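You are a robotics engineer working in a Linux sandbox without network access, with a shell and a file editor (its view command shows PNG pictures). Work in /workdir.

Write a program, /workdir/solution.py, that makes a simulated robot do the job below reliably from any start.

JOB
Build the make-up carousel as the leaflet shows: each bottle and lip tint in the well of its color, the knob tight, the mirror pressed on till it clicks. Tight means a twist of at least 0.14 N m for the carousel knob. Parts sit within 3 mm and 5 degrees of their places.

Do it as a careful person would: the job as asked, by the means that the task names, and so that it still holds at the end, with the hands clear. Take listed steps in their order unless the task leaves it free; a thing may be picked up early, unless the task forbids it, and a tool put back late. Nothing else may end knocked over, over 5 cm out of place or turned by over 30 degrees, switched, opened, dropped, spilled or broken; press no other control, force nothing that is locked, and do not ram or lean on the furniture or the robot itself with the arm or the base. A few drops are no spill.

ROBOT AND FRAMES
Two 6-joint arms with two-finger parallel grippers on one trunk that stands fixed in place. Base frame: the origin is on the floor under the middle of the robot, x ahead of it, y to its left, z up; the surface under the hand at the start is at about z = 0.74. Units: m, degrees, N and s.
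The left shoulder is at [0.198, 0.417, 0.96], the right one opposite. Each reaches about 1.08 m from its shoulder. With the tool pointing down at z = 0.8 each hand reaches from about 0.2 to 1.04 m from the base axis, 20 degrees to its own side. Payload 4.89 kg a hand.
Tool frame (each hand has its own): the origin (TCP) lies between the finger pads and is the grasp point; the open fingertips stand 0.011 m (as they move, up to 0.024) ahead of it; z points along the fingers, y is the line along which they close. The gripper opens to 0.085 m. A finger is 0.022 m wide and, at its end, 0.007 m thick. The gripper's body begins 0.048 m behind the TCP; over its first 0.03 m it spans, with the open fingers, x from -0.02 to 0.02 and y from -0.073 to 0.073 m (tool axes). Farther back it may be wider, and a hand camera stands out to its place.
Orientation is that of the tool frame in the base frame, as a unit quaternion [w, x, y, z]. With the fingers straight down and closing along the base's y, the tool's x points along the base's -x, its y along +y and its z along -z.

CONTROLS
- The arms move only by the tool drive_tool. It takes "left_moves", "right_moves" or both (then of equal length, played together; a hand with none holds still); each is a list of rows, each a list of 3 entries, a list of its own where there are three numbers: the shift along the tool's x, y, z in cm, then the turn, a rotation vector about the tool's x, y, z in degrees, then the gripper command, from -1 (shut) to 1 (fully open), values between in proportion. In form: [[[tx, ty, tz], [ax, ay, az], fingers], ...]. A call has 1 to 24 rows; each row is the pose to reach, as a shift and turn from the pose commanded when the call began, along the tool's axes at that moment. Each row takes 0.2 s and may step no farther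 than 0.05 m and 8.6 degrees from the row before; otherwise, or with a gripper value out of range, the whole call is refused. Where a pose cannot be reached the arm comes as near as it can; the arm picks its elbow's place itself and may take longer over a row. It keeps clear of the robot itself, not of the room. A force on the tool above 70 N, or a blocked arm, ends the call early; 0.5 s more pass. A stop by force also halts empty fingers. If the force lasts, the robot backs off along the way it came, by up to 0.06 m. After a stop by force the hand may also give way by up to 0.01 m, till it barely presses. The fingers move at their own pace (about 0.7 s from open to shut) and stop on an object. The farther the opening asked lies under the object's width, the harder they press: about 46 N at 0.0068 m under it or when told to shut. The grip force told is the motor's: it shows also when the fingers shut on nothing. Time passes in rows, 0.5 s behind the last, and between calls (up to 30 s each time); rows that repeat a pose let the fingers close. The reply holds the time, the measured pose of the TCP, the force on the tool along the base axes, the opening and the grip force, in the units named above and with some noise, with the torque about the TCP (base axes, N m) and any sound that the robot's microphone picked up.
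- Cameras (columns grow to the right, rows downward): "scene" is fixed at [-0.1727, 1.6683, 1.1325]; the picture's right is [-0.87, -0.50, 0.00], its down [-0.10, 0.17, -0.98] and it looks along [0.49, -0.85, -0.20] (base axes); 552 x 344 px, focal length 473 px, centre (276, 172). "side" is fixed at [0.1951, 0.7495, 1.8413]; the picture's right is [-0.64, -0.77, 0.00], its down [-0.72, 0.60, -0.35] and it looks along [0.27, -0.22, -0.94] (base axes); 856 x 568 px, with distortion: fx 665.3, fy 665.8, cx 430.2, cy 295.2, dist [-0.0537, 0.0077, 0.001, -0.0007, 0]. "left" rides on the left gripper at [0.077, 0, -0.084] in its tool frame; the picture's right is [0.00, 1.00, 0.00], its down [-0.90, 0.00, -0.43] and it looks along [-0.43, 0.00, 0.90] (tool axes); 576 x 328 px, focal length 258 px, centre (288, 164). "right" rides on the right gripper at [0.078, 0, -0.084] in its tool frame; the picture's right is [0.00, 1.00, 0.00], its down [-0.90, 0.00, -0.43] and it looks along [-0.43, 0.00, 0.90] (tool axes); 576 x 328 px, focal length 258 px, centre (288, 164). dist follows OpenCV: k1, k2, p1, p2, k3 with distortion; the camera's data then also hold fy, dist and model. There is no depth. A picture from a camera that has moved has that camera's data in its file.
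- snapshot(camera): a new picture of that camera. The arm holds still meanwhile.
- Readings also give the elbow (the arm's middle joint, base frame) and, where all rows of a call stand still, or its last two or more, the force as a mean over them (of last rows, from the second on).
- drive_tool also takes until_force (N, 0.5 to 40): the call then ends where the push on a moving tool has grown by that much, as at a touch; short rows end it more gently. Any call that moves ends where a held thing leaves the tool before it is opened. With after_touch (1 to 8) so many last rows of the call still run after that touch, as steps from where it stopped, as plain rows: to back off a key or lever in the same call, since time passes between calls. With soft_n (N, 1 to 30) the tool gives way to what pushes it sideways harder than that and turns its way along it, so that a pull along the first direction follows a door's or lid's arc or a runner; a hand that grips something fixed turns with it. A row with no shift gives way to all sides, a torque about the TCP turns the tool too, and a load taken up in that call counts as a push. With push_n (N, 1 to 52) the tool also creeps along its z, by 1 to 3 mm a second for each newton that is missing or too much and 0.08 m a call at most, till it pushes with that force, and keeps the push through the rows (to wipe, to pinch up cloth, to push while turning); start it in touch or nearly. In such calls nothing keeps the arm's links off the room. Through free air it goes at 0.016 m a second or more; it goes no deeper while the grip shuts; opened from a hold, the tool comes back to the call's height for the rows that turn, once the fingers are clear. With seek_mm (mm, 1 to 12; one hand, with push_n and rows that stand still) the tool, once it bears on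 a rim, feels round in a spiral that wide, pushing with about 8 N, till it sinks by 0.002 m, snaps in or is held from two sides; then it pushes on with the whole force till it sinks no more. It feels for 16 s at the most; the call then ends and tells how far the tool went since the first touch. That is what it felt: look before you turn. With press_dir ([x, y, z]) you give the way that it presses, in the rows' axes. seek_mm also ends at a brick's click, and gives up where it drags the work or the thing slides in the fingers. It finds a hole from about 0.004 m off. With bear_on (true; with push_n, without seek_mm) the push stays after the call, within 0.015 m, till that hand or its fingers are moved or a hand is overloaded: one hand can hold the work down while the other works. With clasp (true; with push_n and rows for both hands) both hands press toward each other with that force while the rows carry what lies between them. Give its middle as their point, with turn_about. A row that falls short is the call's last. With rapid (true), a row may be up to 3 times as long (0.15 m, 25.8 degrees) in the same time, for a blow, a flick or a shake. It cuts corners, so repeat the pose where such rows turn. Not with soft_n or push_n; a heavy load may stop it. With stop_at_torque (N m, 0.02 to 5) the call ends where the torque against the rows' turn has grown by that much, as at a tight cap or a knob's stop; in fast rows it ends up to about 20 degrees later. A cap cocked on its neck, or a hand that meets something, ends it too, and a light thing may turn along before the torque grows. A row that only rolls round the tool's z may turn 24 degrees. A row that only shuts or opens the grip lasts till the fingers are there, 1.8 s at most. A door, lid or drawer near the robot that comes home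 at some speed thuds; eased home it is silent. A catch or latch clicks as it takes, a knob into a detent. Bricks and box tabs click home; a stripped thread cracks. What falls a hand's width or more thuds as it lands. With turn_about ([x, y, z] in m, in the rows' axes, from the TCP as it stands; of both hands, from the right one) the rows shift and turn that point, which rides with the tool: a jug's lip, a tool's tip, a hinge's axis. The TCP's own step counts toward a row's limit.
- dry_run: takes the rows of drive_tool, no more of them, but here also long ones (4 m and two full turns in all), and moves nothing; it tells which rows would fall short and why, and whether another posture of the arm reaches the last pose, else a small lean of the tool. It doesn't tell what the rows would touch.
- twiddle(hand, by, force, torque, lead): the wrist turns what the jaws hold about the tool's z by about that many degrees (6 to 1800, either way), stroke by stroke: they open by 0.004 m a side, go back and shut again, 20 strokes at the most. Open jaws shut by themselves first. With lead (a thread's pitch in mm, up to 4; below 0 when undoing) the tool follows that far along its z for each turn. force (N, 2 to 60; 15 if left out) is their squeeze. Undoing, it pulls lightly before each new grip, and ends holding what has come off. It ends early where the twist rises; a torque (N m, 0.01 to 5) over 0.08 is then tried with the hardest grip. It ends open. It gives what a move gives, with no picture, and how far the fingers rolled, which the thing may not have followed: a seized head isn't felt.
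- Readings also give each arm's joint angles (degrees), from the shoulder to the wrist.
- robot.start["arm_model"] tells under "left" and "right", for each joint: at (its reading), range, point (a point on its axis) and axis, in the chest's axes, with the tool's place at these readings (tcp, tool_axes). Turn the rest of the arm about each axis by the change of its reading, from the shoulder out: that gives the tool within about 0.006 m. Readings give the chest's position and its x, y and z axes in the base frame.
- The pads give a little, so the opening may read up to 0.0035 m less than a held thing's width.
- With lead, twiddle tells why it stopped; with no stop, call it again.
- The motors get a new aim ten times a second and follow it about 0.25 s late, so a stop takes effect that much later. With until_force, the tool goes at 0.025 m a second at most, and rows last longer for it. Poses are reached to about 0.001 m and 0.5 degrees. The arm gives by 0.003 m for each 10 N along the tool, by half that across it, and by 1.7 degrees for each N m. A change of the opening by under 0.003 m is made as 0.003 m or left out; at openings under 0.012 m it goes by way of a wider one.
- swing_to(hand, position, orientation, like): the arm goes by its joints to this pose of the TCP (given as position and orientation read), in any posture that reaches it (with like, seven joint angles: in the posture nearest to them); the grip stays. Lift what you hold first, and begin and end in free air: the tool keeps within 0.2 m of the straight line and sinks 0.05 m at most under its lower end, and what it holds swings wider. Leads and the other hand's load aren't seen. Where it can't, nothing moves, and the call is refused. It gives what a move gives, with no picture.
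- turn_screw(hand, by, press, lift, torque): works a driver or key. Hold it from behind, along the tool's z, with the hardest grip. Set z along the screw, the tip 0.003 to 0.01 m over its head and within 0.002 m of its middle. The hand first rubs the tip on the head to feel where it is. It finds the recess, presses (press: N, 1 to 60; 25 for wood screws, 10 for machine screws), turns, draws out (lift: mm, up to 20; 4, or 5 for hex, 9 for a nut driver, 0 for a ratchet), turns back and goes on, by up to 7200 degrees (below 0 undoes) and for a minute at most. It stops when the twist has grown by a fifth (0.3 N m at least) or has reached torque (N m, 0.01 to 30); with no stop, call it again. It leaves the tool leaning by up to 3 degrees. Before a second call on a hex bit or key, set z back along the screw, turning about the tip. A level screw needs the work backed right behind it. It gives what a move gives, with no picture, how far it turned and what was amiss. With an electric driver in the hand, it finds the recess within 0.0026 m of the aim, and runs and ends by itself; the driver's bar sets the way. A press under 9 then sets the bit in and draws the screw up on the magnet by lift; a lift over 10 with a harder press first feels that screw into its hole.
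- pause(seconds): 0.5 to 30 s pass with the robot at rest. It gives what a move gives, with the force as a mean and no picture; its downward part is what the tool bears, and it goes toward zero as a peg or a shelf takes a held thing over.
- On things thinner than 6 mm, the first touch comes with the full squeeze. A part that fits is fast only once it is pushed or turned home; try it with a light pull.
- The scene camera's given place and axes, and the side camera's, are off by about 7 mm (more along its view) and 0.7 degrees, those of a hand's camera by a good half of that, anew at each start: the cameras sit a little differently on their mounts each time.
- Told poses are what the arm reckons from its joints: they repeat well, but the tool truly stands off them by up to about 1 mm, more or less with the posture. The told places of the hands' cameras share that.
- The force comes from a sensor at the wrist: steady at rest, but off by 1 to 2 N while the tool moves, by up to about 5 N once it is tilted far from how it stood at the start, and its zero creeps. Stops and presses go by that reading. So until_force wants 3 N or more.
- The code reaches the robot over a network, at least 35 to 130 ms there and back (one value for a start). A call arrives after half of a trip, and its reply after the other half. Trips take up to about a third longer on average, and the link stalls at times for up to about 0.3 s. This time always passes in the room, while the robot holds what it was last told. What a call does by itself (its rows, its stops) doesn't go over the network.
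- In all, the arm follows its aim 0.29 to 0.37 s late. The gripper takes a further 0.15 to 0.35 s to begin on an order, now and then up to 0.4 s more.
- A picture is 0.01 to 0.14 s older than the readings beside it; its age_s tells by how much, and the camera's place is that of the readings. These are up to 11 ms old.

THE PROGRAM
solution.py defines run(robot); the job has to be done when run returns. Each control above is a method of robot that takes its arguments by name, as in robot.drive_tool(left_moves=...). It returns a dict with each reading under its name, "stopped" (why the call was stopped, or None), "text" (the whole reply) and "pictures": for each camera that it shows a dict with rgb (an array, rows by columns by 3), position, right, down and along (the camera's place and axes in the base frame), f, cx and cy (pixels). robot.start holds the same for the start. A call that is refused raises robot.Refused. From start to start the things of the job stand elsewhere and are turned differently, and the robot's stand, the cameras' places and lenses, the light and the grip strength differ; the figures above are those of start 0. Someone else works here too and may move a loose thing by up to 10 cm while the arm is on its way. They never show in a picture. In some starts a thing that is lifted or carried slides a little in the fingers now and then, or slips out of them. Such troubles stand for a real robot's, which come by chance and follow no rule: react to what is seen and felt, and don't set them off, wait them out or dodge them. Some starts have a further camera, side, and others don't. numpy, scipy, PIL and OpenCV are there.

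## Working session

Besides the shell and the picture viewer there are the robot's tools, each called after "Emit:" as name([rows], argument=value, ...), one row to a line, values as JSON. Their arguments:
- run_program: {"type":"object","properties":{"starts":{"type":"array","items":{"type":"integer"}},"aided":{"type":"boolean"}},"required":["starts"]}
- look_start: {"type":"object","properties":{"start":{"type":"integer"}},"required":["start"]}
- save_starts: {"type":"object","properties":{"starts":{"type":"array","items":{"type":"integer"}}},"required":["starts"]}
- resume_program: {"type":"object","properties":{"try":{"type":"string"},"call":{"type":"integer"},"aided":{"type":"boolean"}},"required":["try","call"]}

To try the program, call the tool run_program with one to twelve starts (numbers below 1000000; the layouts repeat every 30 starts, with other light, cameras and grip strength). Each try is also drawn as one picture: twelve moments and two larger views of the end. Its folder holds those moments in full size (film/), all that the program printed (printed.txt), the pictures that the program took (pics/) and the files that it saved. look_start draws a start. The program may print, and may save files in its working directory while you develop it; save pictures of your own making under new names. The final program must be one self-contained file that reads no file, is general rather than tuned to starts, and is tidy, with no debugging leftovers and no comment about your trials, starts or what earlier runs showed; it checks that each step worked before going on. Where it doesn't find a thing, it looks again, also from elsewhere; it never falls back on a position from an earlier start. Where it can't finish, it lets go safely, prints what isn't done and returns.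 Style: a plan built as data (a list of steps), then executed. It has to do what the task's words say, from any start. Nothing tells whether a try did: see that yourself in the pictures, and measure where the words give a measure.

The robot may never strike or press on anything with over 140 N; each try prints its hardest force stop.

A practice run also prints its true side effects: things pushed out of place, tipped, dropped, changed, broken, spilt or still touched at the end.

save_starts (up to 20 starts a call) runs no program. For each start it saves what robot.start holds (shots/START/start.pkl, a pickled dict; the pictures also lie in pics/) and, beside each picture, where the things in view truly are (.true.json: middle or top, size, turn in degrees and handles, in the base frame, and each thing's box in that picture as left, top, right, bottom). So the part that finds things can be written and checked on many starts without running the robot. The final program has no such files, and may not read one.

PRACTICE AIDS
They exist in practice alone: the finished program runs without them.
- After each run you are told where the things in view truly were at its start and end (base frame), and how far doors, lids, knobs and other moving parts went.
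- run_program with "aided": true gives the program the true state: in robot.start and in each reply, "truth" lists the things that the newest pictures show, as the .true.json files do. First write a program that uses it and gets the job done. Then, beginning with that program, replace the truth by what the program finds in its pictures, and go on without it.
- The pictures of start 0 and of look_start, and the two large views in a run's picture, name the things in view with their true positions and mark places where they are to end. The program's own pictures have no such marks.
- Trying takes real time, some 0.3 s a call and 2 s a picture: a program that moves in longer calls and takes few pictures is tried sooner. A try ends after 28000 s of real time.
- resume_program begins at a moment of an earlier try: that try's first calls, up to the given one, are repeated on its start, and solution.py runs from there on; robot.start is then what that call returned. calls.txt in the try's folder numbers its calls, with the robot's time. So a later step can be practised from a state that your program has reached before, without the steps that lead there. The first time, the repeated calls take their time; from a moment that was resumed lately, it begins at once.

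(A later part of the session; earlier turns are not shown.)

View /workdir/pics/a.png

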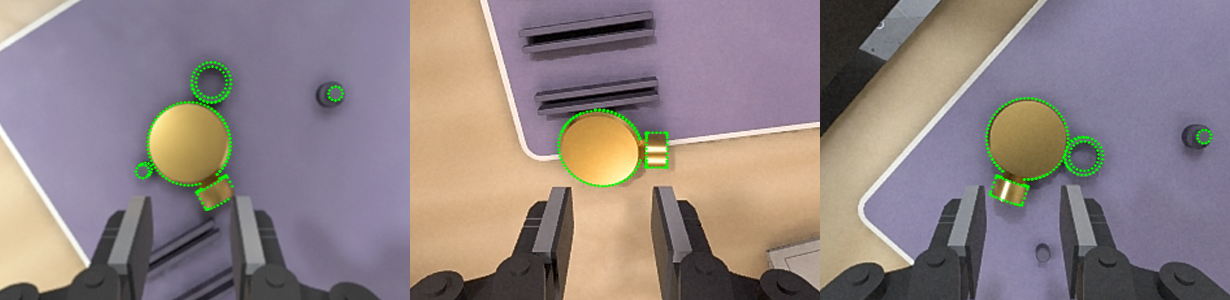

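```bash
cd /workdir; export OMP_NUM_THREADS=1 OPENBLAS_NUM_THREADS=1; ./lg 032_start39 150 | sed -n '/^CP 3/,$p' | head -64; ./lg 032_start36 150 | sed -n '/^CP 18/,$p' | head -44 | tail -n 37
```

```text
CP 3 call 192 t=286 cpu=66 pic=55 divider
take #192 divider left c4 lean 7 world 7/7 tip [0,0,23.0] gap 6
seen divider 0.85 [0.13,0.1,-0.08] [0,0,0] t0
#201 uf7.0 z=798.0 F=[0.5,-0.2,-0.2] w=16.1 | 
seen divider 0.82 [0.04,0.08,0.05] [0,0,0.1] t0
load p60 0.84 [0.01,0.16,0.01] [0,0,0] w4.0 TRUE [0,0,0] t0/0
load p61 0.55 [-0.02,0.01,-0.03] [0,0,-0.1] w4.0 TRUE [0,0,0] t1/0
host large tier 0.75 [0.19,0.38,-0.36] [0,0,0.1]
#210 uf5.0 z=845.2 F=[0.1,0.3,-0.5] w=4.0 | 
load p62 0.63 [-0.01,-0.09,-0.02] [0,0,0.4] w4.0 TRUE [0,0,0] t0/0
host large tier 0.72 [0.06,-0.01,-0.04] [0,0,0]
#213 uf3.5 z=836.5 F=[0.3,-0.3,-0.2] w=4.0 | 
#214 uf3.5 z=828.9 F=[-0.2,-0.1,0.1] w=4.0 | r 11: TOUCH
> divider touch -1.0
host large tier 0.75 [-0.21,-0.39,0.28] [0,0,-0.2]
host large tier 0.85 [0.16,-0.11,0.2] [0,0,0]
> seated divider 0.62 [-2.2,-2.5,-0.5] 0 True
> Trying again: the divider is not on its seat.
take #232 divider left c1 lean 0 world 0/0 tip [0,0,20.0] gap 6
seen divider 0.85 [0.16,0.16,0.07] [0,0,-0.1] t0
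#241 uf7.0 z=794.1 F=[0.1,0.2,0] w=16.1 | 
seen divider 0.84 [0,0.03,-0.05] [0,0,0.1] t0
load p73 0.83 [0,0.31,0.01] [0,0,-0.3] w4.0 TRUE [1.0,1.0,0] t0/0
#249 uf5.0 z=795.4 F=[0.3,0,0.1] w=4.0 | 
#250 uf3.0 z=795.2 F=[0,-0.3,0.6] w=4.0 | r 3: TOUCH
take #252 divider left c0 lean 0 world 0/0 tip [0,0,20.0] gap 6
seen divider 0.91 [-1.29,-0.64,0] [0,0,0.2] t0
#261 uf7.0 z=793.6 F=[0,0.1,-0.1] w=16.1 | 
seen divider 0.89 [0.01,-0.03,0.07] [0,0,-0.1] t0
load p78 0.86 [0.02,0.17,0.03] [0,0,-0.1] w4.0 TRUE [-1.0,0,0] t0/0
#269 uf5.0 z=796.3 F=[-0.1,0.1,0.2] w=4.0 | 
#270 uf3.0 z=791.4 F=[0.6,-0.2,0.4] w=4.0 | r 8: TOUCH
take #272 divider left c0 lean 0 world 0/0 tip [0,0,20.0] gap 6
seen divider 0.91 [-0.39,-0.12,0.09] [0,0,-0.1] t0
#281 uf7.0 z=794.1 F=[-0.2,-0.6,0.3] w=16.1 | 
seen divider 0.89 [0,0.01,0.03] [0,0,0] t0
load p83 0.85 [0.01,0.18,0.01] [0,0,-0.1] w4.0 TRUE [0,0,0] t0/0
#289 uf5.0 z=795.4 F=[0.2,0.1,-0.2] w=4.0 | 
#290 uf3.0 z=791.5 F=[0.2,-0.5,0.2] w=4.0 | r 8: TOUCH
take #292 divider left c0 lean 0 world 0/0 tip [0,0,20.0] gap 6
seen divider 0.92 [0.5,-0.16,-0.12] [0,0,-0.1] t0
#301 uf7.0 z=794.0 F=[0.2,-0.4,0.2] w=16.1 | 
seen divider 0.90 [0.01,0,0.04] [0,0,-0.1] t0
load p88 0.7 [0,-0.15,0] [0,0,0.5] w4.0 TRUE [0,0,-21.0] t0/0
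#309 uf5.0 z=813.2 F=[0.1,-0.2,0] w=4.0 | r 6: TOUCH
#310 uf3.0 z=813.2 F=[0.3,-0.4,0.6] w=4.0 | r 3: TOUCH
take #312 divider left c0 lean 0 world 0/0 tip [0,0,20.0] gap 6
seen divider 0.91 [0.08,-0.19,0.48] [0,0,-0.5] t0
#321 uf7.0 z=793.6 F=[0.2,-0.4,0] w=16.1 | 
seen divider 0.89 [0,0.02,-0.03] [0,0,0.1] t0
load p93 0.87 [0.01,0.14,0.02] [0,0,0] w4.0 TRUE [-1.0,1.0,1.0] t0/0
#329 uf5.0 z=796.8 F=[0.2,-0.7,0] w=4.0 | 
#330 uf3.0 z=791.4 F=[0.6,-0.4,0.5] w=4.0 | r 8: TOUCH
take #332 divider left c0 lean 0 world 0/0 tip [0,0,20.0] gap 6
seen divider 0.91 [0.06,-0.14,-0.18] [0,0,0] t0
#341 uf7.0 z=794.3 F=[-0.1,-0.4,0.3] w=16.1 | 
seen divider 0.87 [0.03,-0.05,0.04] [0,0,0] t0
load p98 0.82 [0.02,0.15,0.02] [0,0,-0.1] w4.0 TRUE [-1.0,0,-1.0] t0/0
#349 uf5.0 z=796.8 F=[0.3,-0.4,-0.1] w=4.0 | 
#350 uf3.0 z=792.4 F=[0.5,-0.7,0.2] w=4.0 | r 8: TOUCH
take #352 divider left c0 lean 0 world 0/0 tip [0,0,20.0] gap 6
seen divider 0.89 [-0.58,0.47,0.4] [0,0,-0.3] t0
#361 uf7.0 z=794.3 F=[0,-0.6,0] w=16.1 | 
seen divider 0.87 [0,-0.01,-0.02] [0,0,0] t0
load p253 0.55 [-3.94,0.92,-2.95] [-0.3,-2.1,0.2] w52.4 
host small tier 0.46 [0.18,0.2,0.56] [1.4,0,-1.5]
host knob 0.83 [0.73,1.05,0.74] [0,0,0]
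#873 uf5.0 z=979.2 F=[0.6,0.1,0.4] w=52.4 | 
load p254 0.4 [-1.67,0.51,-1.42] [-0.1,-0.9,-0.2] w52.4 
host small tier 0.55 [0.1,0.02,-0.73] [-1.4,0,1.3]
host knob 0.86 [0.28,-0.09,0.26] [0,0,0]
#876 uf3.5 z=977.9 F=[1.0,0.1,1.5] w=52.4 | r 3 (right hand): TOUCH
> caught 2.8
#879 uf3.5 z=977.9 F=[1.1,0,1.2] w=52.4 | r 17 (right hand): TOUCH
> gauge -2.8
load p255 0.48 [-3.33,-5.91,-3.19] [0.7,-1.3,2.2] w52.4 
host small tier 0.55 [-0.14,0.11,-0.42] [-0.1,0,0.1]
host knob 0.89 [0.26,-0.07,0.27] [0,0,0]
#883 uf3.5 z=977.6 F=[0.7,0,1.7] w=52.4 | r 7 (right hand): TOUCH
> caught -0.6
load p256 0.37 [-1.22,0.03,-1.37] [-0.8,-0.1,0.5] w52.4 
host small tier 0.52 [-0.22,-0.13,-0.33] [0.5,0,-0.4]
host knob 0.89 [0.27,0.07,0.31] [0,0,0]
#887 uf3.5 z=974.1 F=[1.1,-1.3,1.2] w=52.4 | 
#888 uf3.5 z=967.6 F=[1.0,-1.3,2.2] w=52.4 | r 9 (right hand): TOUCH
> press touch -1.4
#889 uf32.0 z=967.5 F=[0.3,-2.0,7.2] w=52.4 | 
#890 uf27.0 z=967.4 F=[-0.4,-2.6,11.8] w=52.4 | 
host small tier 0.59 [-0.21,0.55,-0.51] [-0.1,0,0.1]
host small tier 0.62 [0.04,0.01,0.11] [-0.1,0,-0.4]
> seated mirror 0.2 [-3.0,1.5,-4.0] 0 False
> Trying again: the mirror is not on its seat.
> Trying again: the mirror is nowhere to be seen.
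> Trying again: the mirror is nowhere to be seen.
> Trying again: the mirror is nowhere to be seen.
> Trying again: the mirror is nowhere to be seen.
> Trying again: the mirror is nowhere to be seen.
> Trying again: the mirror is nowhere to be seen.
> Trying again: the mirror is nowhere to be seen.
> Trying again: the mirror is nowhere to be seen.
> Trying again: the mirror is nowhere to be seen.
```

```bash
cd /workdir && wc -l src/*.py && cat src/a_geometry.py src/b_parts.py src/c_gripper.py
```

```text
   222 src/a_geometry.py
   123 src/b_parts.py
    94 src/c_gripper.py
   329 src/d_fit.py
   121 src/f_scene.py
   279 src/g_hand.py
   259 src/h_search.py
   266 src/i_grasp.py
   250 src/j_look.py
   435 src/k_work.py
    30 src/l_plan.py
  2408 total
import collections
import contextlib
import functools
import itertools
import math
from dataclasses import dataclass, replace

import cv2
import numpy as np
from scipy import ndimage
from scipy.spatial import KDTree
from scipy.spatial.transform import Rotation

# ---------------------------------------------------------------------------
# Frames and solids
# ---------------------------------------------------------------------------

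MM = 0.001
UP = np.array([0.0, 0.0, 1.0])
BOX_CORNERS = np.array(list(itertools.product((-1.0, 1.0), repeat=3)))
RIM_POINTS = np.array([[np.cos(a), np.sin(a), z] for a in np.arange(20) * np.pi / 10 for z in (-1, 1)])


def unit(vector):
    vector = np.asarray(vector, float)
    return vector / (np.linalg.norm(vector, axis=-1, keepdims=True) + 1e-12)


def dot(a, b):
    return (a * b).sum(-1)


def turn(x=0.0, y=0.0, z=0.0):
    """The rotation matrix of a rotation vector in degrees."""
    return cv2.Rodrigues(np.radians([float(x), float(y), float(z)]))[0]


def turn_of(matrix):
    """The rotation vector of a rotation matrix, in degrees."""
    return Rotation.from_matrix(matrix).as_rotvec(degrees=True)


def turn_onto(source, target):
    """The shortest rotation that takes one direction to another."""
    return Rotation.align_vectors([target], [source])[0].as_matrix()


def angle_between(a, b):
    return float(np.degrees(np.arccos(np.clip(unit(a) @ unit(b), -1.0, 1.0))))


def bearing_of(vector):
    return float(np.degrees(np.arctan2(vector[1], vector[0])))


def toward(degrees):
    return np.array([np.cos(np.radians(degrees)), np.sin(np.radians(degrees)), 0.0])


def wrap(degrees, period=360.0):
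    return (degrees + period / 2) % period - period / 2


def flat_distance(a, b):
    return float(np.hypot(a[0] - b[0], a[1] - b[1]))


class Pose:
    """A rigid frame, or an array of them: its origin p and its axes, the columns of R."""

    def __init__(self, p=(0.0, 0.0, 0.0), R=None):
        self.p = np.array(p, float)
        self.R = np.eye(3) if R is None else np.array(R, float)

    @classmethod
    def stack(cls, poses):
        return cls([pose.p for pose in poses], [pose.R for pose in poses])

    def __getitem__(self, index):
        return Pose(self.p[index], self.R[index])

    def __matmul__(self, other):
        if isinstance(other, Pose):
            return Pose(self.p + (self.R @ other.p[..., None])[..., 0], self.R @ other.R)
        origin = self.p if self.p.ndim == 1 else self.p[..., None, :]
        return np.asarray(other, float) @ self.R.swapaxes(-1, -2) + origin

    @property
    def inverse(self):
        return Pose(-self.R.T @ self.p, self.R.T)

    @property
    def axis(self):
        return self.R[..., 2]

    @property
    def tilt(self):
        return angle_between(self.axis, UP)

    def moved(self, shift):
        return Pose(self.p + shift, self.R)

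    def raised(self, height):
        return self.moved(UP * height)

    def turned(self, rotation, about):
        return Pose(about + rotation @ (self.p - about), rotation @ self.R)

    def blend(self, other, share):
        rotation = turn(*(turn_of(self.R.T @ other.R) * share))
        return Pose(self.p + (other.p - self.p) * share, self.R @ rotation)

    def gap(self, other):
        """Distance and angle to another frame."""
        return (float(np.linalg.norm(other.p - self.p)),
                float(np.linalg.norm(turn_of(self.R.T @ other.R))))


@dataclass
class Piece:
    """A cylinder about its z or a box, with its paint and the edges that show well."""
    pose: Pose
    half: np.ndarray
    round: bool
    paint: str = ""
    edges: str = ""

    @property
    def solid(self):
        return self.half[2] > 0

    def corners(self, grow=0.0):
        """The corners of the box, or points round both rims of the cylinder."""
        return self.pose @ ((RIM_POINTS if self.round else BOX_CORNERS) * (self.half + grow))


def cylinder(radius, low, high, paint="", edges="", at=(0.0, 0.0), axes=None):
    """A cylinder in millimetres; edges names its top rim, bottom rim and sides (t, b, s)."""
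    frame = Pose(np.array([*at, 0.0][:3]) * MM, axes)
    return Piece(frame @ Pose([0, 0, (low + high) / 2 * MM]),
                 np.array([radius, radius, (high - low) / 2]) * MM, True, paint, edges)


def box(xs, ys, zs, paint="", edges="", frame=None):
    """A box from three ranges in millimetres; edges names those along x, y and z."""
    spans = np.sort(np.array([xs, ys, zs], float)) * MM
    return Piece((frame or Pose()) @ Pose(spans.mean(1)), (spans[:, 1] - spans[:, 0]) / 2,
                 False, paint, edges)


class Solids:
    """Pieces, each in its place, laid out for ray casting and distance queries."""

    def __init__(self, *placed):
        poses = [pose @ piece.pose for pose, pieces in placed for piece in pieces if piece.solid]
        self.pieces = [piece for _, pieces in placed for piece in pieces if piece.solid]
        self.p = np.array([pose.p for pose in poses]).reshape(-1, 3)
        self.R = np.array([pose.R for pose in poses]).reshape(-1, 3, 3)
        self.half = np.array([piece.half for piece in self.pieces]).reshape(-1, 3)
        self.round = np.array([piece.round for piece in self.pieces], bool)

    def corners(self):
        return np.vstack([Pose(p, R) @ piece.pose.inverse @ piece.corners()
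                          for p, R, piece in zip(self.p, self.R, self.pieces)])

    def distance(self, points):
        """Signed distance of each point to the nearest piece."""
        local = np.abs((points[None] - self.p[:, None]) @ self.R)
        radial = np.hypot(local[self.round, :, 0], local[self.round, :, 1])
        local[self.round, :, 0], local[self.round, :, 1] = radial, 0.0
        out = local - self.half[:, None]
        outside = np.sqrt((np.maximum(out, 0.0) ** 2).sum(2))
        return (outside + np.minimum(out.max(2), 0.0)).min(0, initial=np.inf)

    def cast(self, origin, rays, grow=0.0):
        """Where each ray first meets a piece, in lengths of the ray, and which piece."""
        if not self.pieces:
            return np.full(len(rays), np.inf), np.zeros(len(rays), int)
        half = np.maximum(self.half + grow, 1e-6)[:, None]
        start = (origin - self.p)[:, None] @ self.R
        way = rays[None] @ self.R + 1e-12
        ends = (-half - start) / way, (half - start) / way
        enter, leave = np.minimum(*ends), np.maximum(*ends)
        enter, leave = enter.max(2), leave.min(2)
        o, d = start[self.round, :, :2], way[self.round, :, :2]
        a, b = (d * d).sum(2), (o * d).sum(2)
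        square = b * b - a * ((o * o).sum(2) - half[self.round, :, 0] ** 2)
        root = np.sqrt(np.maximum(square, 0.0))
        enter[self.round] = np.maximum(enter[self.round],
                                       np.where(square > 0, (-b - root) / a, np.inf))
        leave[self.round] = np.minimum(leave[self.round], (root - b) / a)
        depth = np.where((enter < leave) & (enter > 0), enter, np.inf)
        return depth.min(0), depth.argmin(0)

    def lowest(self, frame=Pose()):
        """The height of the lowest point, with the pieces given in that frame."""
        drop = np.abs(frame.R[2] @ self.R) * self.half
        across = np.where(self.round, np.hypot(drop[:, 0], drop[:, 1]), drop[:, 0] + drop[:, 1])
        return float(((frame @ self.p)[:, 2] - across - drop[:, 2]).min())


def extent_of(pieces):
    """A radius about their frame's origin that holds all the pieces."""
    return max(math.hypot(*piece.pose.p) + math.hypot(*piece.half[piece.round:]) for piece in pieces)


def surface_points(pieces, spacing):
    """Points that cover the surfaces of the pieces."""
    clouds = []
    for piece in Solids((Pose(), pieces)).pieces:
        ticks = [np.linspace(-h, h, int(np.ceil(2 * h / spacing)) + 1) for h in piece.half]
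        grid = np.stack(np.meshgrid(*ticks), -1).reshape(-1, 3)
        grid = grid[(np.abs(grid) >= piece.half - 1e-9).any(1)]
        if piece.round:
            square = np.abs(grid[:, :2]).max(1, keepdims=True)
            grid[:, :2] = unit(grid[:, :2]) * square
        clouds.append(piece.pose @ grid)
    cloud = np.vstack(clouds)
    return cloud[np.unique(np.round(cloud / (0.6 * spacing)), axis=0, return_index=True)[1]]


# ---------------------------------------------------------------------------
# The parts of the kit. Each frame stands in the middle of the part's underside.
# ---------------------------------------------------------------------------

BOTTLES = ("red", "teal", "yellow", "blue")
TINTS = ("pink", "orange", "purple", "brown")
KIT = ("foot", "bearing", "large tier", *["divider"] * 4, *[f"{colour} bottle" for colour in BOTTLES], "spacer",
       "small tier", "washer", "knob", *[f"{colour} tint" for colour in TINTS], "mirror")
LARGE_PARTS = ["foot", "large tier", "small tier"]
TABLE_LEVEL, TRAY_THICKNESS = 0.740, 0.008
PLATE = 5.2
SLOT_RADIUS = 57.0
MIRROR_RADIUS, MIRROR_CENTRE = 26.1, 41.1
WELLS = {colour: toward(45 + 90 * i)[:2] * 65.0 for i, colour in enumerate(BOTTLES)}
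WELLS |= {colour: toward(90 * i)[:2] * 38.0 for i, colour in enumerate(TINTS)}


def rim(radius, level, at=(0.0, 0.0)):
    """A round edge that takes up no room, as that of a hole or a thin lip."""
    return cylinder(radius, level, level, "", "t", at)


def slot_pieces(index):
    frame = Pose(R=turn(z=90 * index))
    return [box((35, 81), (side * 2.25, side * 5.25), (PLATE, 16.6), "cream", "x", frame)
            for side in (-1, 1)] + [
        box((start, start + 3), (-5.3, 5.3), (PLATE, 15), "cream", "", frame)
        for start in (25.5, 85.6)]


def well_pieces(colours, radius, top):
    return [cylinder(radius, PLATE, top, colour, "tbs", WELLS[colour]) for colour in colours]


@dataclass
class Shape:
    """A kind of part.

    symmetry: the turn about its axis after which it looks the same, 0 for a round part.
    flips: either end may be up. tilts: the tilts at which it can rest.
    """
    pieces: list
    height: float
    symmetry: float = 0.0
    flips: bool = False
    tilts: tuple = (0,)

    def __post_init__(self):
        self.cloud = surface_points(self.pieces, 4 * MM)
        self.middle = UP * self.height / 2
        self.radius = float(np.hypot(self.cloud[:, 0], self.cloud[:, 1]).max())
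        self.shiny = {piece.paint for piece in self.pieces} <= {"gold", "steel", ""}
        self.extent = float(np.linalg.norm(self.cloud - self.middle, axis=1).max())

    def stances(self):
        """Its poses at rest, with its middle over the origin."""
        poses = [Pose(-turn(x=tilt) @ self.middle, turn(x=tilt)) for tilt in self.tilts]
        poses = [pose.raised(-Solids((pose, self.pieces)).lowest()) for pose in poses]
        return [Pose() if pose.tilt < 1 else pose for pose in poses]


SHAPES = {
    "foot": Shape([cylinder(60, 0, 4), cylinder(70, 4, 17, "marble", "tb"), cylinder(67.1, 17, 20.3, "marble", "t"),
                   cylinder(4.7, 20.3, 146.5, "", "s"), cylinder(3.9, 146.5, 160.3, "", "ts")], 0.1615),
    "bearing": Shape([cylinder(23.8, 0.3, 8.5, "steel", "tb"), rim(5.1, 8.5)], 0.0088, 0, True, (0, 15)),
    "large tier": Shape([cylinder(92, 0, PLATE, "cream"), rim(92.2, 7.7), cylinder(13, PLATE, 33.5, "cream", "ts"),
                         rim(5.1, 33.5), *well_pieces(BOTTLES, 17.05, 16.0),
                         *[piece for i in range(4) for piece in slot_pieces(i)]], 0.034, 360),
    "divider": Shape([box((-28, 28), (-2, 2), (2, 40.5), "rose", "z"), box((-26, 26), (-2, 2), (0, 3), "rose"),
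                      box((-18.5, 18.5), (-2, 2), (0, 50), "rose", "x"),
                      *[cylinder(radius, -2, 2, "rose", "s", (side * (28 - radius), 0, level), turn(x=90))
                        for side in (-1, 1) for radius, level in ((2, 2), (9.5, 40.5))]], 0.050, 180, tilts=(0, 90)),
    "spacer": Shape([cylinder(12.7, 0, 45.9, "gold", "tbs"), rim(6.7, 45.9)], 0.046, 0, True, (0, 90)),
    "small tier": Shape([cylinder(54, 0, PLATE, "cream"), rim(54.3, 7.7), cylinder(12.9, PLATE, 37.6, "cream", "ts"),
                         rim(5.2, 37.6), *well_pieces(TINTS, 12.0, 16.4)], 0.038, 360),
    "washer": Shape([cylinder(12.8, 0, 1.5, "iron", "t"), rim(4.4, 1.5)], 0.0015, 0, True),
    "knob": Shape([cylinder(13.5, 0, 1.5, "gold"), cylinder(15, 1.5, 15.7, "gold", "tbs"),
                   cylinder(12, 15.7, 19.2, "gold"), cylinder(5, 19.2, 29, "gold", "ts"), rim(4.2, 0)], 0.0295, tilts=(0, 22, 90, 127)),
    "mirror": Shape([cylinder(10.7, 0, 12.2, "gold", "tbs"), cylinder(6, 12.2, 16, "gold"),
                     *[cylinder(radius, -half, half, "gold", edges, (0, 0, MIRROR_CENTRE), turn(x=90))
                       for radius, half, edges in ((MIRROR_RADIUS, 1.0, "tb"), (24.3, 3.8, ""))]],
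                    0.067, 180, tilts=(97,)),
    "cup": Shape([cylinder(12.3, 0, 6, "shade", "tb"), rim(9.6, 6)], 0.006),
    "peg": Shape([cylinder(4.2, 0, 10, "shade", "tbs")], 0.010),
    "pedestal": Shape([cylinder(8, 0, 8.8), cylinder(4.2, 8.8, 14.8, "", "t")], 0.015),
    "rack": Shape([box((-35, 35), (side * 2.4, side * 6.4), (0, 10)) for side in (-1, 1)], 0.010, 180),
}
SHAPES |= {f"{colour} bottle": Shape([cylinder(12, 0, 1.8, colour), cylinder(13.7, 1.8, 28, colour, "bs"),
                                      cylinder(11.5, 28, 33.6, colour), cylinder(7.85, 33.6, 61, "black", "tbs")],
                                     0.062, tilts=(0, 90))
           for colour in BOTTLES}
SHAPES |= {f"{colour} tint": Shape([cylinder(8.6, 0.5, 22, "gold", "bs"), cylinder(9, 22, 65.3, colour, "tbs")],
                                   0.066, tilts=(0, 90))
           for colour in TINTS}

# Parts that come on a stand, with the height at which they rest on it.
STANDS = {"divider": ("rack", 0.0), "washer": ("pedestal", 8.8 * MM)}
SHAPES |= {f"{kind} on {stand}": Shape(
    [replace(piece, pose=piece.pose.raised(height)) for piece in SHAPES[kind].pieces] + SHAPES[stand].pieces,
    SHAPES[kind].height + height, SHAPES[kind].symmetry) for kind, (stand, height) in STANDS.items()}


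@dataclass(eq=False)
class Thing:
    """A part as the program believes it to stand."""
    kind: str
    pose: Pose
    score: float = 0.0
    host: "Thing" = None

    @property
    def shape(self):
        return SHAPES[self.kind]

    @property
    def placed(self):
        return self.pose, self.shape.pieces

    @property
    def middle(self):
        return self.pose @ self.shape.middle


# ---------------------------------------------------------------------------
# The gripper's shape and the arm's kinematics
# ---------------------------------------------------------------------------

FULL_OPENING = 0.085
CAMERA_ON_TOOL = Pose([0.077, 0.0, -0.084],
                      np.array([[0, 1, 0], unit([-0.903, 0, -0.43]), unit([-0.43, 0, 0.903])]).T)


def tool_axes(heading, lean=0.0):
    """Fingers down, the camera looking toward heading; lean tips the fingers that way too."""
    return turn(z=heading) @ np.diag([-1.0, 1.0, -1.0]) @ turn(y=-lean)


def heading_of(axes):
    return bearing_of(axes[:, 1]) - 90.0


def tip_reach(opening):
    """How far the fingertips stand ahead of the TCP."""
    return float(np.sqrt(0.057 ** 2 - (opening / 2 - 0.0055) ** 2)) - 0.033


def link(start, end, width, thickness):
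    """A bar between two points (y, z) of the plane in which the fingers move."""
    along = np.subtract(end, start)
    frame = Pose(np.array([0, *start]) * MM, turn(x=-np.degrees(np.arctan2(*along))))
    return box((-width / 2, width / 2), (-thickness / 2, thickness / 2),
               (-3, np.linalg.norm(along) + 3), frame=frame)


def finger_pads(opening):
    face, tip = opening / 2 / MM, tip_reach(opening) / MM
    return [box((-11, 11), (side * face, side * (face + 7)), (tip - 37.5, tip))
            for side in (-1, 1)]


def gripper_pieces(opening):
    face, tip = opening / 2 / MM, tip_reach(opening) / MM
    elbow = 56 + 0.25 * face, -63 - 0.55 * face
    pieces = finger_pads(opening) + [
        box((-19, 19), (-30, 30), (-100, -48)),
        box((-14, 14), (-62, 62), (-100, -62)),
        cylinder(39, -290, -99),
        box((-54, -30), (-17, 17), (-122, -83)),
        box((-14, 14), (-14, 14), (-29, -2), frame=CAMERA_ON_TOOL),
        box((35, 75), (-7, 7), (-125, -101))]
    for side in (-1, 1):
        pieces += [
            box((-10, 10), (side * (face + 7), side * (face + 14)), (tip - 45, tip - 7)),
            box((-15, 15), (side * (face + 2), side * (face + 31)), (tip - 55, tip - 40)),
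            link((side * elbow[0], elbow[1]), (side * (face + 25), tip - 47), 30, 14),
            link((side * 13.5, -78), (side * (face + 8), tip - 45), 38, 12)]
    return pieces


class Kinematics:
    """Closed-form inverse kinematics of one arm, with its elbow up and its wrist outward."""
    UPPER_ARM, FOREARM, OFFSET, WRIST, TOOL = 0.425, 0.392, 0.134, 0.1, 0.242
    NEAREST = 0.29
    ELBOW_RANGE, YAW_RANGE, PITCH_RANGE, ROLL_RANGE = (14.0, 156.0), (25.0, 155.0), 260.0, 168.0

    def __init__(self, start, side):
        model = start["arm_model"][side]
        self.base = np.add(model["point"][0], start["chest position"])
        self.sense = model["axis"][0][2]

    def wrist_centre(self, pose):
        return pose.p - self.TOOL * pose.axis

    def solve(self, pose):
        """How near a pose lies to the arm's limits (0 at ease, 1 and more beyond them), the roll of the
        wrist there in degrees, and the places of the wrist's three joints."""
        wrist = self.wrist_centre(pose) - self.base
        radius = np.hypot(wrist[..., 0], wrist[..., 1])
        swing = np.arctan2(wrist[..., 1], wrist[..., 0]) - self.sense * np.arcsin(np.minimum(self.OFFSET / radius, 1))
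        out = np.stack([np.cos(swing), np.sin(swing), 0 * swing], -1)
        left = np.cross(UP, out)
        hinge = unit(np.cross(pose.axis, left))
        reach = wrist - self.WRIST * hinge
        x, z = dot(reach, out), reach[..., 2]
        elbow = np.arccos(np.clip((x * x + z * z - self.UPPER_ARM ** 2 - self.FOREARM ** 2)
                                  / (2 * self.UPPER_ARM * self.FOREARM), -1, 1))
        lift = np.arctan2(x, z) - np.arctan2(self.FOREARM * np.sin(elbow),
                                             self.UPPER_ARM + self.FOREARM * np.cos(elbow))
        elbow, pitch, yaw, roll = np.degrees([
            elbow, lift + elbow - np.arctan2(-hinge[..., 2], dot(hinge, out)),
            np.arccos(np.clip(self.sense * dot(pose.axis, left), -1, 1)),
            self.sense * np.arctan2(dot(pose.R[..., 1], hinge), -dot(pose.R[..., 0], hinge))])
        spare = np.min([(elbow - self.ELBOW_RANGE[0]) / 25, (self.ELBOW_RANGE[1] - elbow) / 8,
                        (yaw - self.YAW_RANGE[0]) / 20, (self.YAW_RANGE[1] - yaw) / 20, (self.PITCH_RANGE - pitch) / 5,
                        (self.ROLL_RANGE - np.abs(roll)) / 25, (radius - self.NEAREST) / 0.04], 0)
        joints = self.base + np.stack([reach - self.sense * self.OFFSET * left, reach, wrist], -2)
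        return np.maximum(1 - spare, 0.0), roll, joints
```

```bash
cd /workdir && cat src/i_grasp.py
```

```text
# ---------------------------------------------------------------------------
# Choosing how to take a part so that it can also be put in its place
# ---------------------------------------------------------------------------

ALL_ROUND = range(0, 360, 15)
HOVER = 0.06
LEAST_ROOM, AMPLE_ROOM = 1.2 * MM, 8 * MM
# The gap beside each open finger, and what it costs.
GAPS = {6 * MM: 0.0, 3 * MM: 4.0}
SIGHT_LINE = Solids((Pose(CAMERA_ON_TOOL.p, turn_onto(UP, -CAMERA_ON_TOOL.p)), [cylinder(1, 0, 75)]))


@dataclass(frozen=True)
class Hold:
    """Where the pads may press on a part: the line of contact in its frame and its width there (mm)."""
    width: float
    start: tuple
    end: tuple
    headings: tuple = ALL_ROUND
    cost: float = 0.0


def band(width, low, high, headings=ALL_ROUND, cost=0.0):
    return Hold(width, (0, 0, low), (0, 0, high), headings, cost)


def across(width, half_thickness, level, cost=0.0):
    """A hold on two opposite edges of a plate."""
    return Hold(width, (0, -half_thickness, level), (0, half_thickness, level), (90, 270), cost)


HOLDS = {
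    "bearing": [band(47.6, 0, 8.6)],
    "large tier": [band(25.2, 14, 33.6)],
    "divider": [band(4, 20, 50, (0, 180)), band(56, 15, 40, (90, 270), 35.0), across(56, 2, 36, 45.0)],
    "spacer": [band(25.4, 14, 45.9)],
    "small tier": [band(25.6, 14, 37.7)],
    "washer": [band(25.6, -2, 1.5), band(25.6, 0.5, 4, cost=40.0)],
    "knob": [band(29.8, 0, 15.7)],
    "mirror": [across(2 * MIRROR_RADIUS, 2.5, MIRROR_CENTRE)],
    **{f"{colour} bottle": [band(15.7, 35, 61.3)] for colour in BOTTLES},
    **{f"{colour} tint": [band(18, 30, 65.4)] for colour in TINTS},
}


@dataclass(frozen=True, eq=False)
class Grasp:
    """A way to hold a part: the tool's pose in the part's frame."""
    tool: Pose
    width: float
    cost: float


@functools.cache
def grasps_of(hold):
    """The grasps of a hold at heading zero; the less of the pads bears, the more one costs."""
    line = np.linspace(hold.start, hold.end, 40) * MM
    length, tip = math.dist(hold.start, hold.end), tip_reach(hold.width * MM)
    anchors = np.linspace(hold.start, hold.end, int(length / 3.5) + 2) * MM
    back = Pose(R=turn(z=-hold.headings[0]))
    grasps = []
    slants = [(lean, bite) for lean in np.arange(-135, 136, 7.5)
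              for bite in ((0, 1.2, 2.5) if length < 6 else (0,) if abs(lean) < 55 else (0, 5))]
    for (lean, bite), aside, anchor in itertools.product(slants, (0, -4.5, 4.5, -8.5, 8.5), anchors):
        tool = Pose(anchor, tool_axes(hold.headings[0], lean)) @ Pose([-aside * MM, 0, bite * MM - tip])
        on_pad = tool.inverse @ line
        margin = np.minimum(11 * MM - np.abs(on_pad[:, 0]), tip - on_pad[:, 2])
        contact = length * np.clip(margin / (2 * MM), 0, 1).mean()
        if contact > 0.45 * min(length, 17.0):
            cost = hold.cost + 35 * max(0.0, 1 - contact / min(length, 24.0)) + 0.25 * abs(aside)
            grasps.append(Grasp(back @ tool, hold.width * MM, cost))
    return grasps


@functools.cache
def gripper_solids(opening):
    return Solids((Pose(), gripper_pieces(opening)))


@functools.cache
def gripper_core(opening):
    """Points well inside the gripper."""
    shrunk = [replace(piece, half=piece.half - 3 * MM) for piece in gripper_pieces(opening)]
    points = np.vstack([surface_points([piece], 0.015) for piece in shrunk])
    return points[points[:, 2] > -0.13]


def both_ways_up(thing):
    over = thing.pose.turned(thing.pose.R @ turn(x=180) @ thing.pose.R.T, thing.middle)
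    return [thing.pose, over][:1 + thing.shape.flips]


@dataclass
class Landing:
    """A pose in which a part may be let go, the height of the way down to it, and what it costs:
    as it is, and turned about the part's axis."""
    pose: Pose
    rise: float
    cost: float = 0.0
    spin_cost: float = 0.0


@dataclass
class Transfer:
    """How a part that stands at source gets to its goal, and how wide the fingers open at either end."""
    hand: Hand
    grasp: Grasp
    source: Pose
    goal: Pose
    opening: float
    release: float
    cost: float


class Access:
    """What it costs to come straight down to a part in one pose, for each grasp of a hold and each heading.

    The costs are rough at first; settle adds what the room round the gripper costs.
    """
    CELL, CELLS = 3 * MM, 160

    def __init__(self, planner, hold, part, rise, wanted):
        self.planner, self.hand, self.scene = planner, planner.hand, planner.hand.scene
        self.part, self.rise, self.width = part, rise, hold.width * MM
        self.cloud = part @ planner.thing.shape.cloud
        sunk = -self.scene.height_over_ground(self.cloud)
        self.sunk = sunk if sunk > -2 * MM else 0.0
        spins = Pose.stack([Pose(R=turn(z=heading)) for heading in hold.headings])
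        self.tools = part @ spins @ Pose.stack([grasp.tool for grasp in grasps_of(hold)])[:, None]
        lean = np.degrees(np.arccos(np.clip(-self.tools.axis[..., 2], -1, 1)))
        self.costs = np.where((lean < 76) & wanted[:, None], 0.06 * lean + 0.002 * lean ** 2, np.inf)
        self.openings = np.zeros(self.costs.shape)
        for cost_of in (self.arm_cost, self.ground_cost, self.skyline_cost):
            places = np.argwhere(np.isfinite(self.costs))
            for first in range(0, len(places), 500):
                some = tuple(places[first:first + 500].T)
                self.costs[some] += cost_of(self.tools[some])

    def arm_cost(self, tools):
        costs = np.maximum(self.hand.effort(tools), self.hand.effort(tools.raised(self.rise)))
        return np.where(self.hand.shuns(tools), np.inf, costs)

    def ground_cost(self, tools):
        corners = tools.raised(self.sunk) @ gripper_solids(self.width).corners
        return np.where((corners[..., 2] - self.scene.ground(corners)).min(1) > 0.4 * MM, 0.0, np.inf)

    def cells(self, points):
        index = np.round((points - self.part.p)[..., :2] / self.CELL).astype(int) + self.CELLS // 2
        return tuple(np.moveaxis(np.clip(index, 0, self.CELLS), -1, 0))

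    def skyline(self):
        """The height of the highest thing over each place round the part."""
        points, heights = np.vstack([self.planner.obstacles, self.cloud]), np.zeros([self.CELLS + 1] * 2)
        np.maximum.at(heights, self.cells(points), points[:, 2])
        return np.pad(heights[1:-1, 1:-1], 1)

    def skyline_cost(self, tools):
        core = tools @ gripper_core(self.width + 2 * min(GAPS))
        return np.where((core[..., 2] > self.skyline[self.cells(core)]).all(1), 0.0, np.inf)

    def settle(self, *index):
        """Makes one cost exact, and tells whether it was rough till now."""
        if self.openings[index]:
            return False
        tool, options = self.tools[index], [(np.inf, FULL_OPENING)]
        if self.scene.is_above_ground(gripper_solids(self.width), tool.raised(self.sunk)):
            for gap, cost in GAPS.items():
                opening = self.width + 2 * gap
                if cost < min(options)[0] and all(
                        clearance(gripper_solids(opening), tool.raised(height), self.cloud, 0.003) > 2 * MM
                        for height in (0.0, 0.01, 0.02)):
                    options.append((cost + self.planner.room_cost(tool, self.width, opening, self.rise), opening))
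        cost, self.openings[index] = min(options)
        self.costs[index] += cost
        return True


class Planner:
    """Plans for one hand and one thing, as if the things in without were gone."""

    def __init__(self, hand, thing, without=()):
        self.hand, self.thing, self.scene = hand, thing, hand.scene
        self.obstacles = self.scene.obstacles([thing, *without])
        self.strays = [other for other in self.scene.loose() if other not in (thing, *without) and other.kind != "foot"]

    def room_cost(self, tool, width, opening, rise):
        solids = gripper_solids(opening)
        hull = tool @ solids.corners
        low, high = hull.min(0) - AMPLE_ROOM, hull.max(0) + AMPLE_ROOM + UP * rise
        near = self.obstacles[((self.obstacles > low) & (self.obstacles < high)).all(1)]
        room = clearance(gripper_solids(width), tool, near, AMPLE_ROOM)
        for height in np.arange(0, min(rise, near[:, 2].max(initial=0.0) - low[2]), 0.008):
            if room >= LEAST_ROOM:
                room = min(room, clearance(solids, tool.raised(height), near, AMPLE_ROOM))
        if room < LEAST_ROOM:
            return np.inf
        return 20 * (1 - room / AMPLE_ROOM) ** 2 + 8 * (clearance(SIGHT_LINE, tool, near, 0.004) < 0.003)

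    def is_clear(self, landing):
        """Whether no loose part stands where this one is to come down."""
        solids = Solids((Pose(), self.thing.shape.pieces))
        return all(clearance(solids, landing.pose.raised(height), other.pose @ other.shape.cloud) > 2 * MM
                   for other in self.strays for height in np.arange(0, 0.05, 0.004)
                   if flat_distance(other.middle, landing.pose.p) < other.shape.extent + self.thing.shape.extent)

    def sources(self):
        return [(hold, Access(self, hold, pose, HOVER, np.ones(len(grasps_of(hold)), bool)))
                for hold in HOLDS[self.thing.kind] for pose in both_ways_up(self.thing)]

    def choices(self, landings, suits):
        """Each grasp that may serve at both ends, behind the least that it can cost."""
        for landing, (hold, start) in itertools.product(filter(self.is_clear, landings), self.sources):
            grasps = grasps_of(hold)
            wanted = np.isfinite(start.costs.min(1)) & [suits(grasp) for grasp in grasps]
            if wanted.any():
                end = Access(self, hold, landing.pose, landing.rise, wanted)
                spin_costs = np.where(np.eye(len(hold.headings)), 0.0, landing.spin_cost) + landing.cost
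                for index in np.flatnonzero(np.isfinite(end.costs.min(1))):
                    extra = spin_costs + grasps[index].cost
                    yield (start.costs[index, :, None] + end.costs[index] + extra).min(), index, hold, start, end, extra

    def transfer(self, landings, suits=lambda grasp: True):
        """The best way to take the thing and let it go at one of the landings, or None."""
        best, limit, checks = None, 1000.0, 0
        for least, index, hold, start, end, extra in sorted(self.choices(landings, suits), key=lambda choice: choice[0]):
            while least < limit and checks < (400 if best else 2000):
                costs = start.costs[index, :, None] + end.costs[index] + extra
                least, (first, last) = costs.min(), np.unravel_index(costs.argmin(), costs.shape)
                if least < limit and (start.settle(index, first) or end.settle(index, last)):
                    checks += 1
                elif least < limit:
                    grasp = replace(grasps_of(hold)[index], tool=start.part.inverse @ start.tools[index, first])
                    best = Transfer(self.hand, grasp, start.part, end.tools[index, last] @ grasp.tool.inverse,
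                                    start.openings[index, first], end.openings[index, last], least)
                    limit = least - 1.0
        return best

    def push(self, pose, opening, rise):
        """The tool's best pose with its fingertips on the middle of the thing's top, or None."""
        top, options = pose @ (UP * self.thing.shape.height), []
        for heading, lean in itertools.product(ALL_ROUND, (0, 20, -20, 38, 46, -46)):
            tool = Pose(top, tool_axes(heading, lean)) @ Pose([-np.sign(lean) * 11 * MM, 0, -tip_reach(opening)])
            cost = 0.2 * abs(lean) + max(self.hand.effort(tool), self.hand.effort(tool.raised(rise)))
            if cost < np.inf and not self.hand.shuns(tool) and self.scene.is_above_ground(gripper_solids(opening), tool):
                options.append((cost + self.room_cost(tool.raised(2 * MM), opening, opening, rise), tool))
        cost, tool = min(options, key=lambda option: option[0], default=(np.inf, None))
        return tool if cost < np.inf else None

    def rests(self):
        """Poses in which the thing can be left on the tray, the most upright first, each with its landings."""
        shape = self.thing.shape
        spots = list(self.scene.free_spots(self.thing, self.hand.arm.base, 2))
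        for stance, spot in itertools.product(shape.stances(), spots):
            if stance.tilt < 1:
                yaws = range(0, 180, 45) if shape.symmetry == 180 else [0]
                rights_itself = shape.height < 2.2 * shape.radius and not shape.symmetry
                tipped = [Pose(spot, turn(*toward(way) * 25)) for way in range(0, 360, 90) if rights_itself]
                yield ([Landing(Pose(spot, turn(z=yaw)), HOVER) for yaw in yaws]
                       + [Landing(self.scene.on_ground(shape, pose), HOVER, 25.0) for pose in tipped])
            elif stance.tilt > 80:
                for yaw in range(0, 360, 45):
                    yield [Landing(Pose(spot, turn(z=yaw)) @ stance, HOVER)]
```

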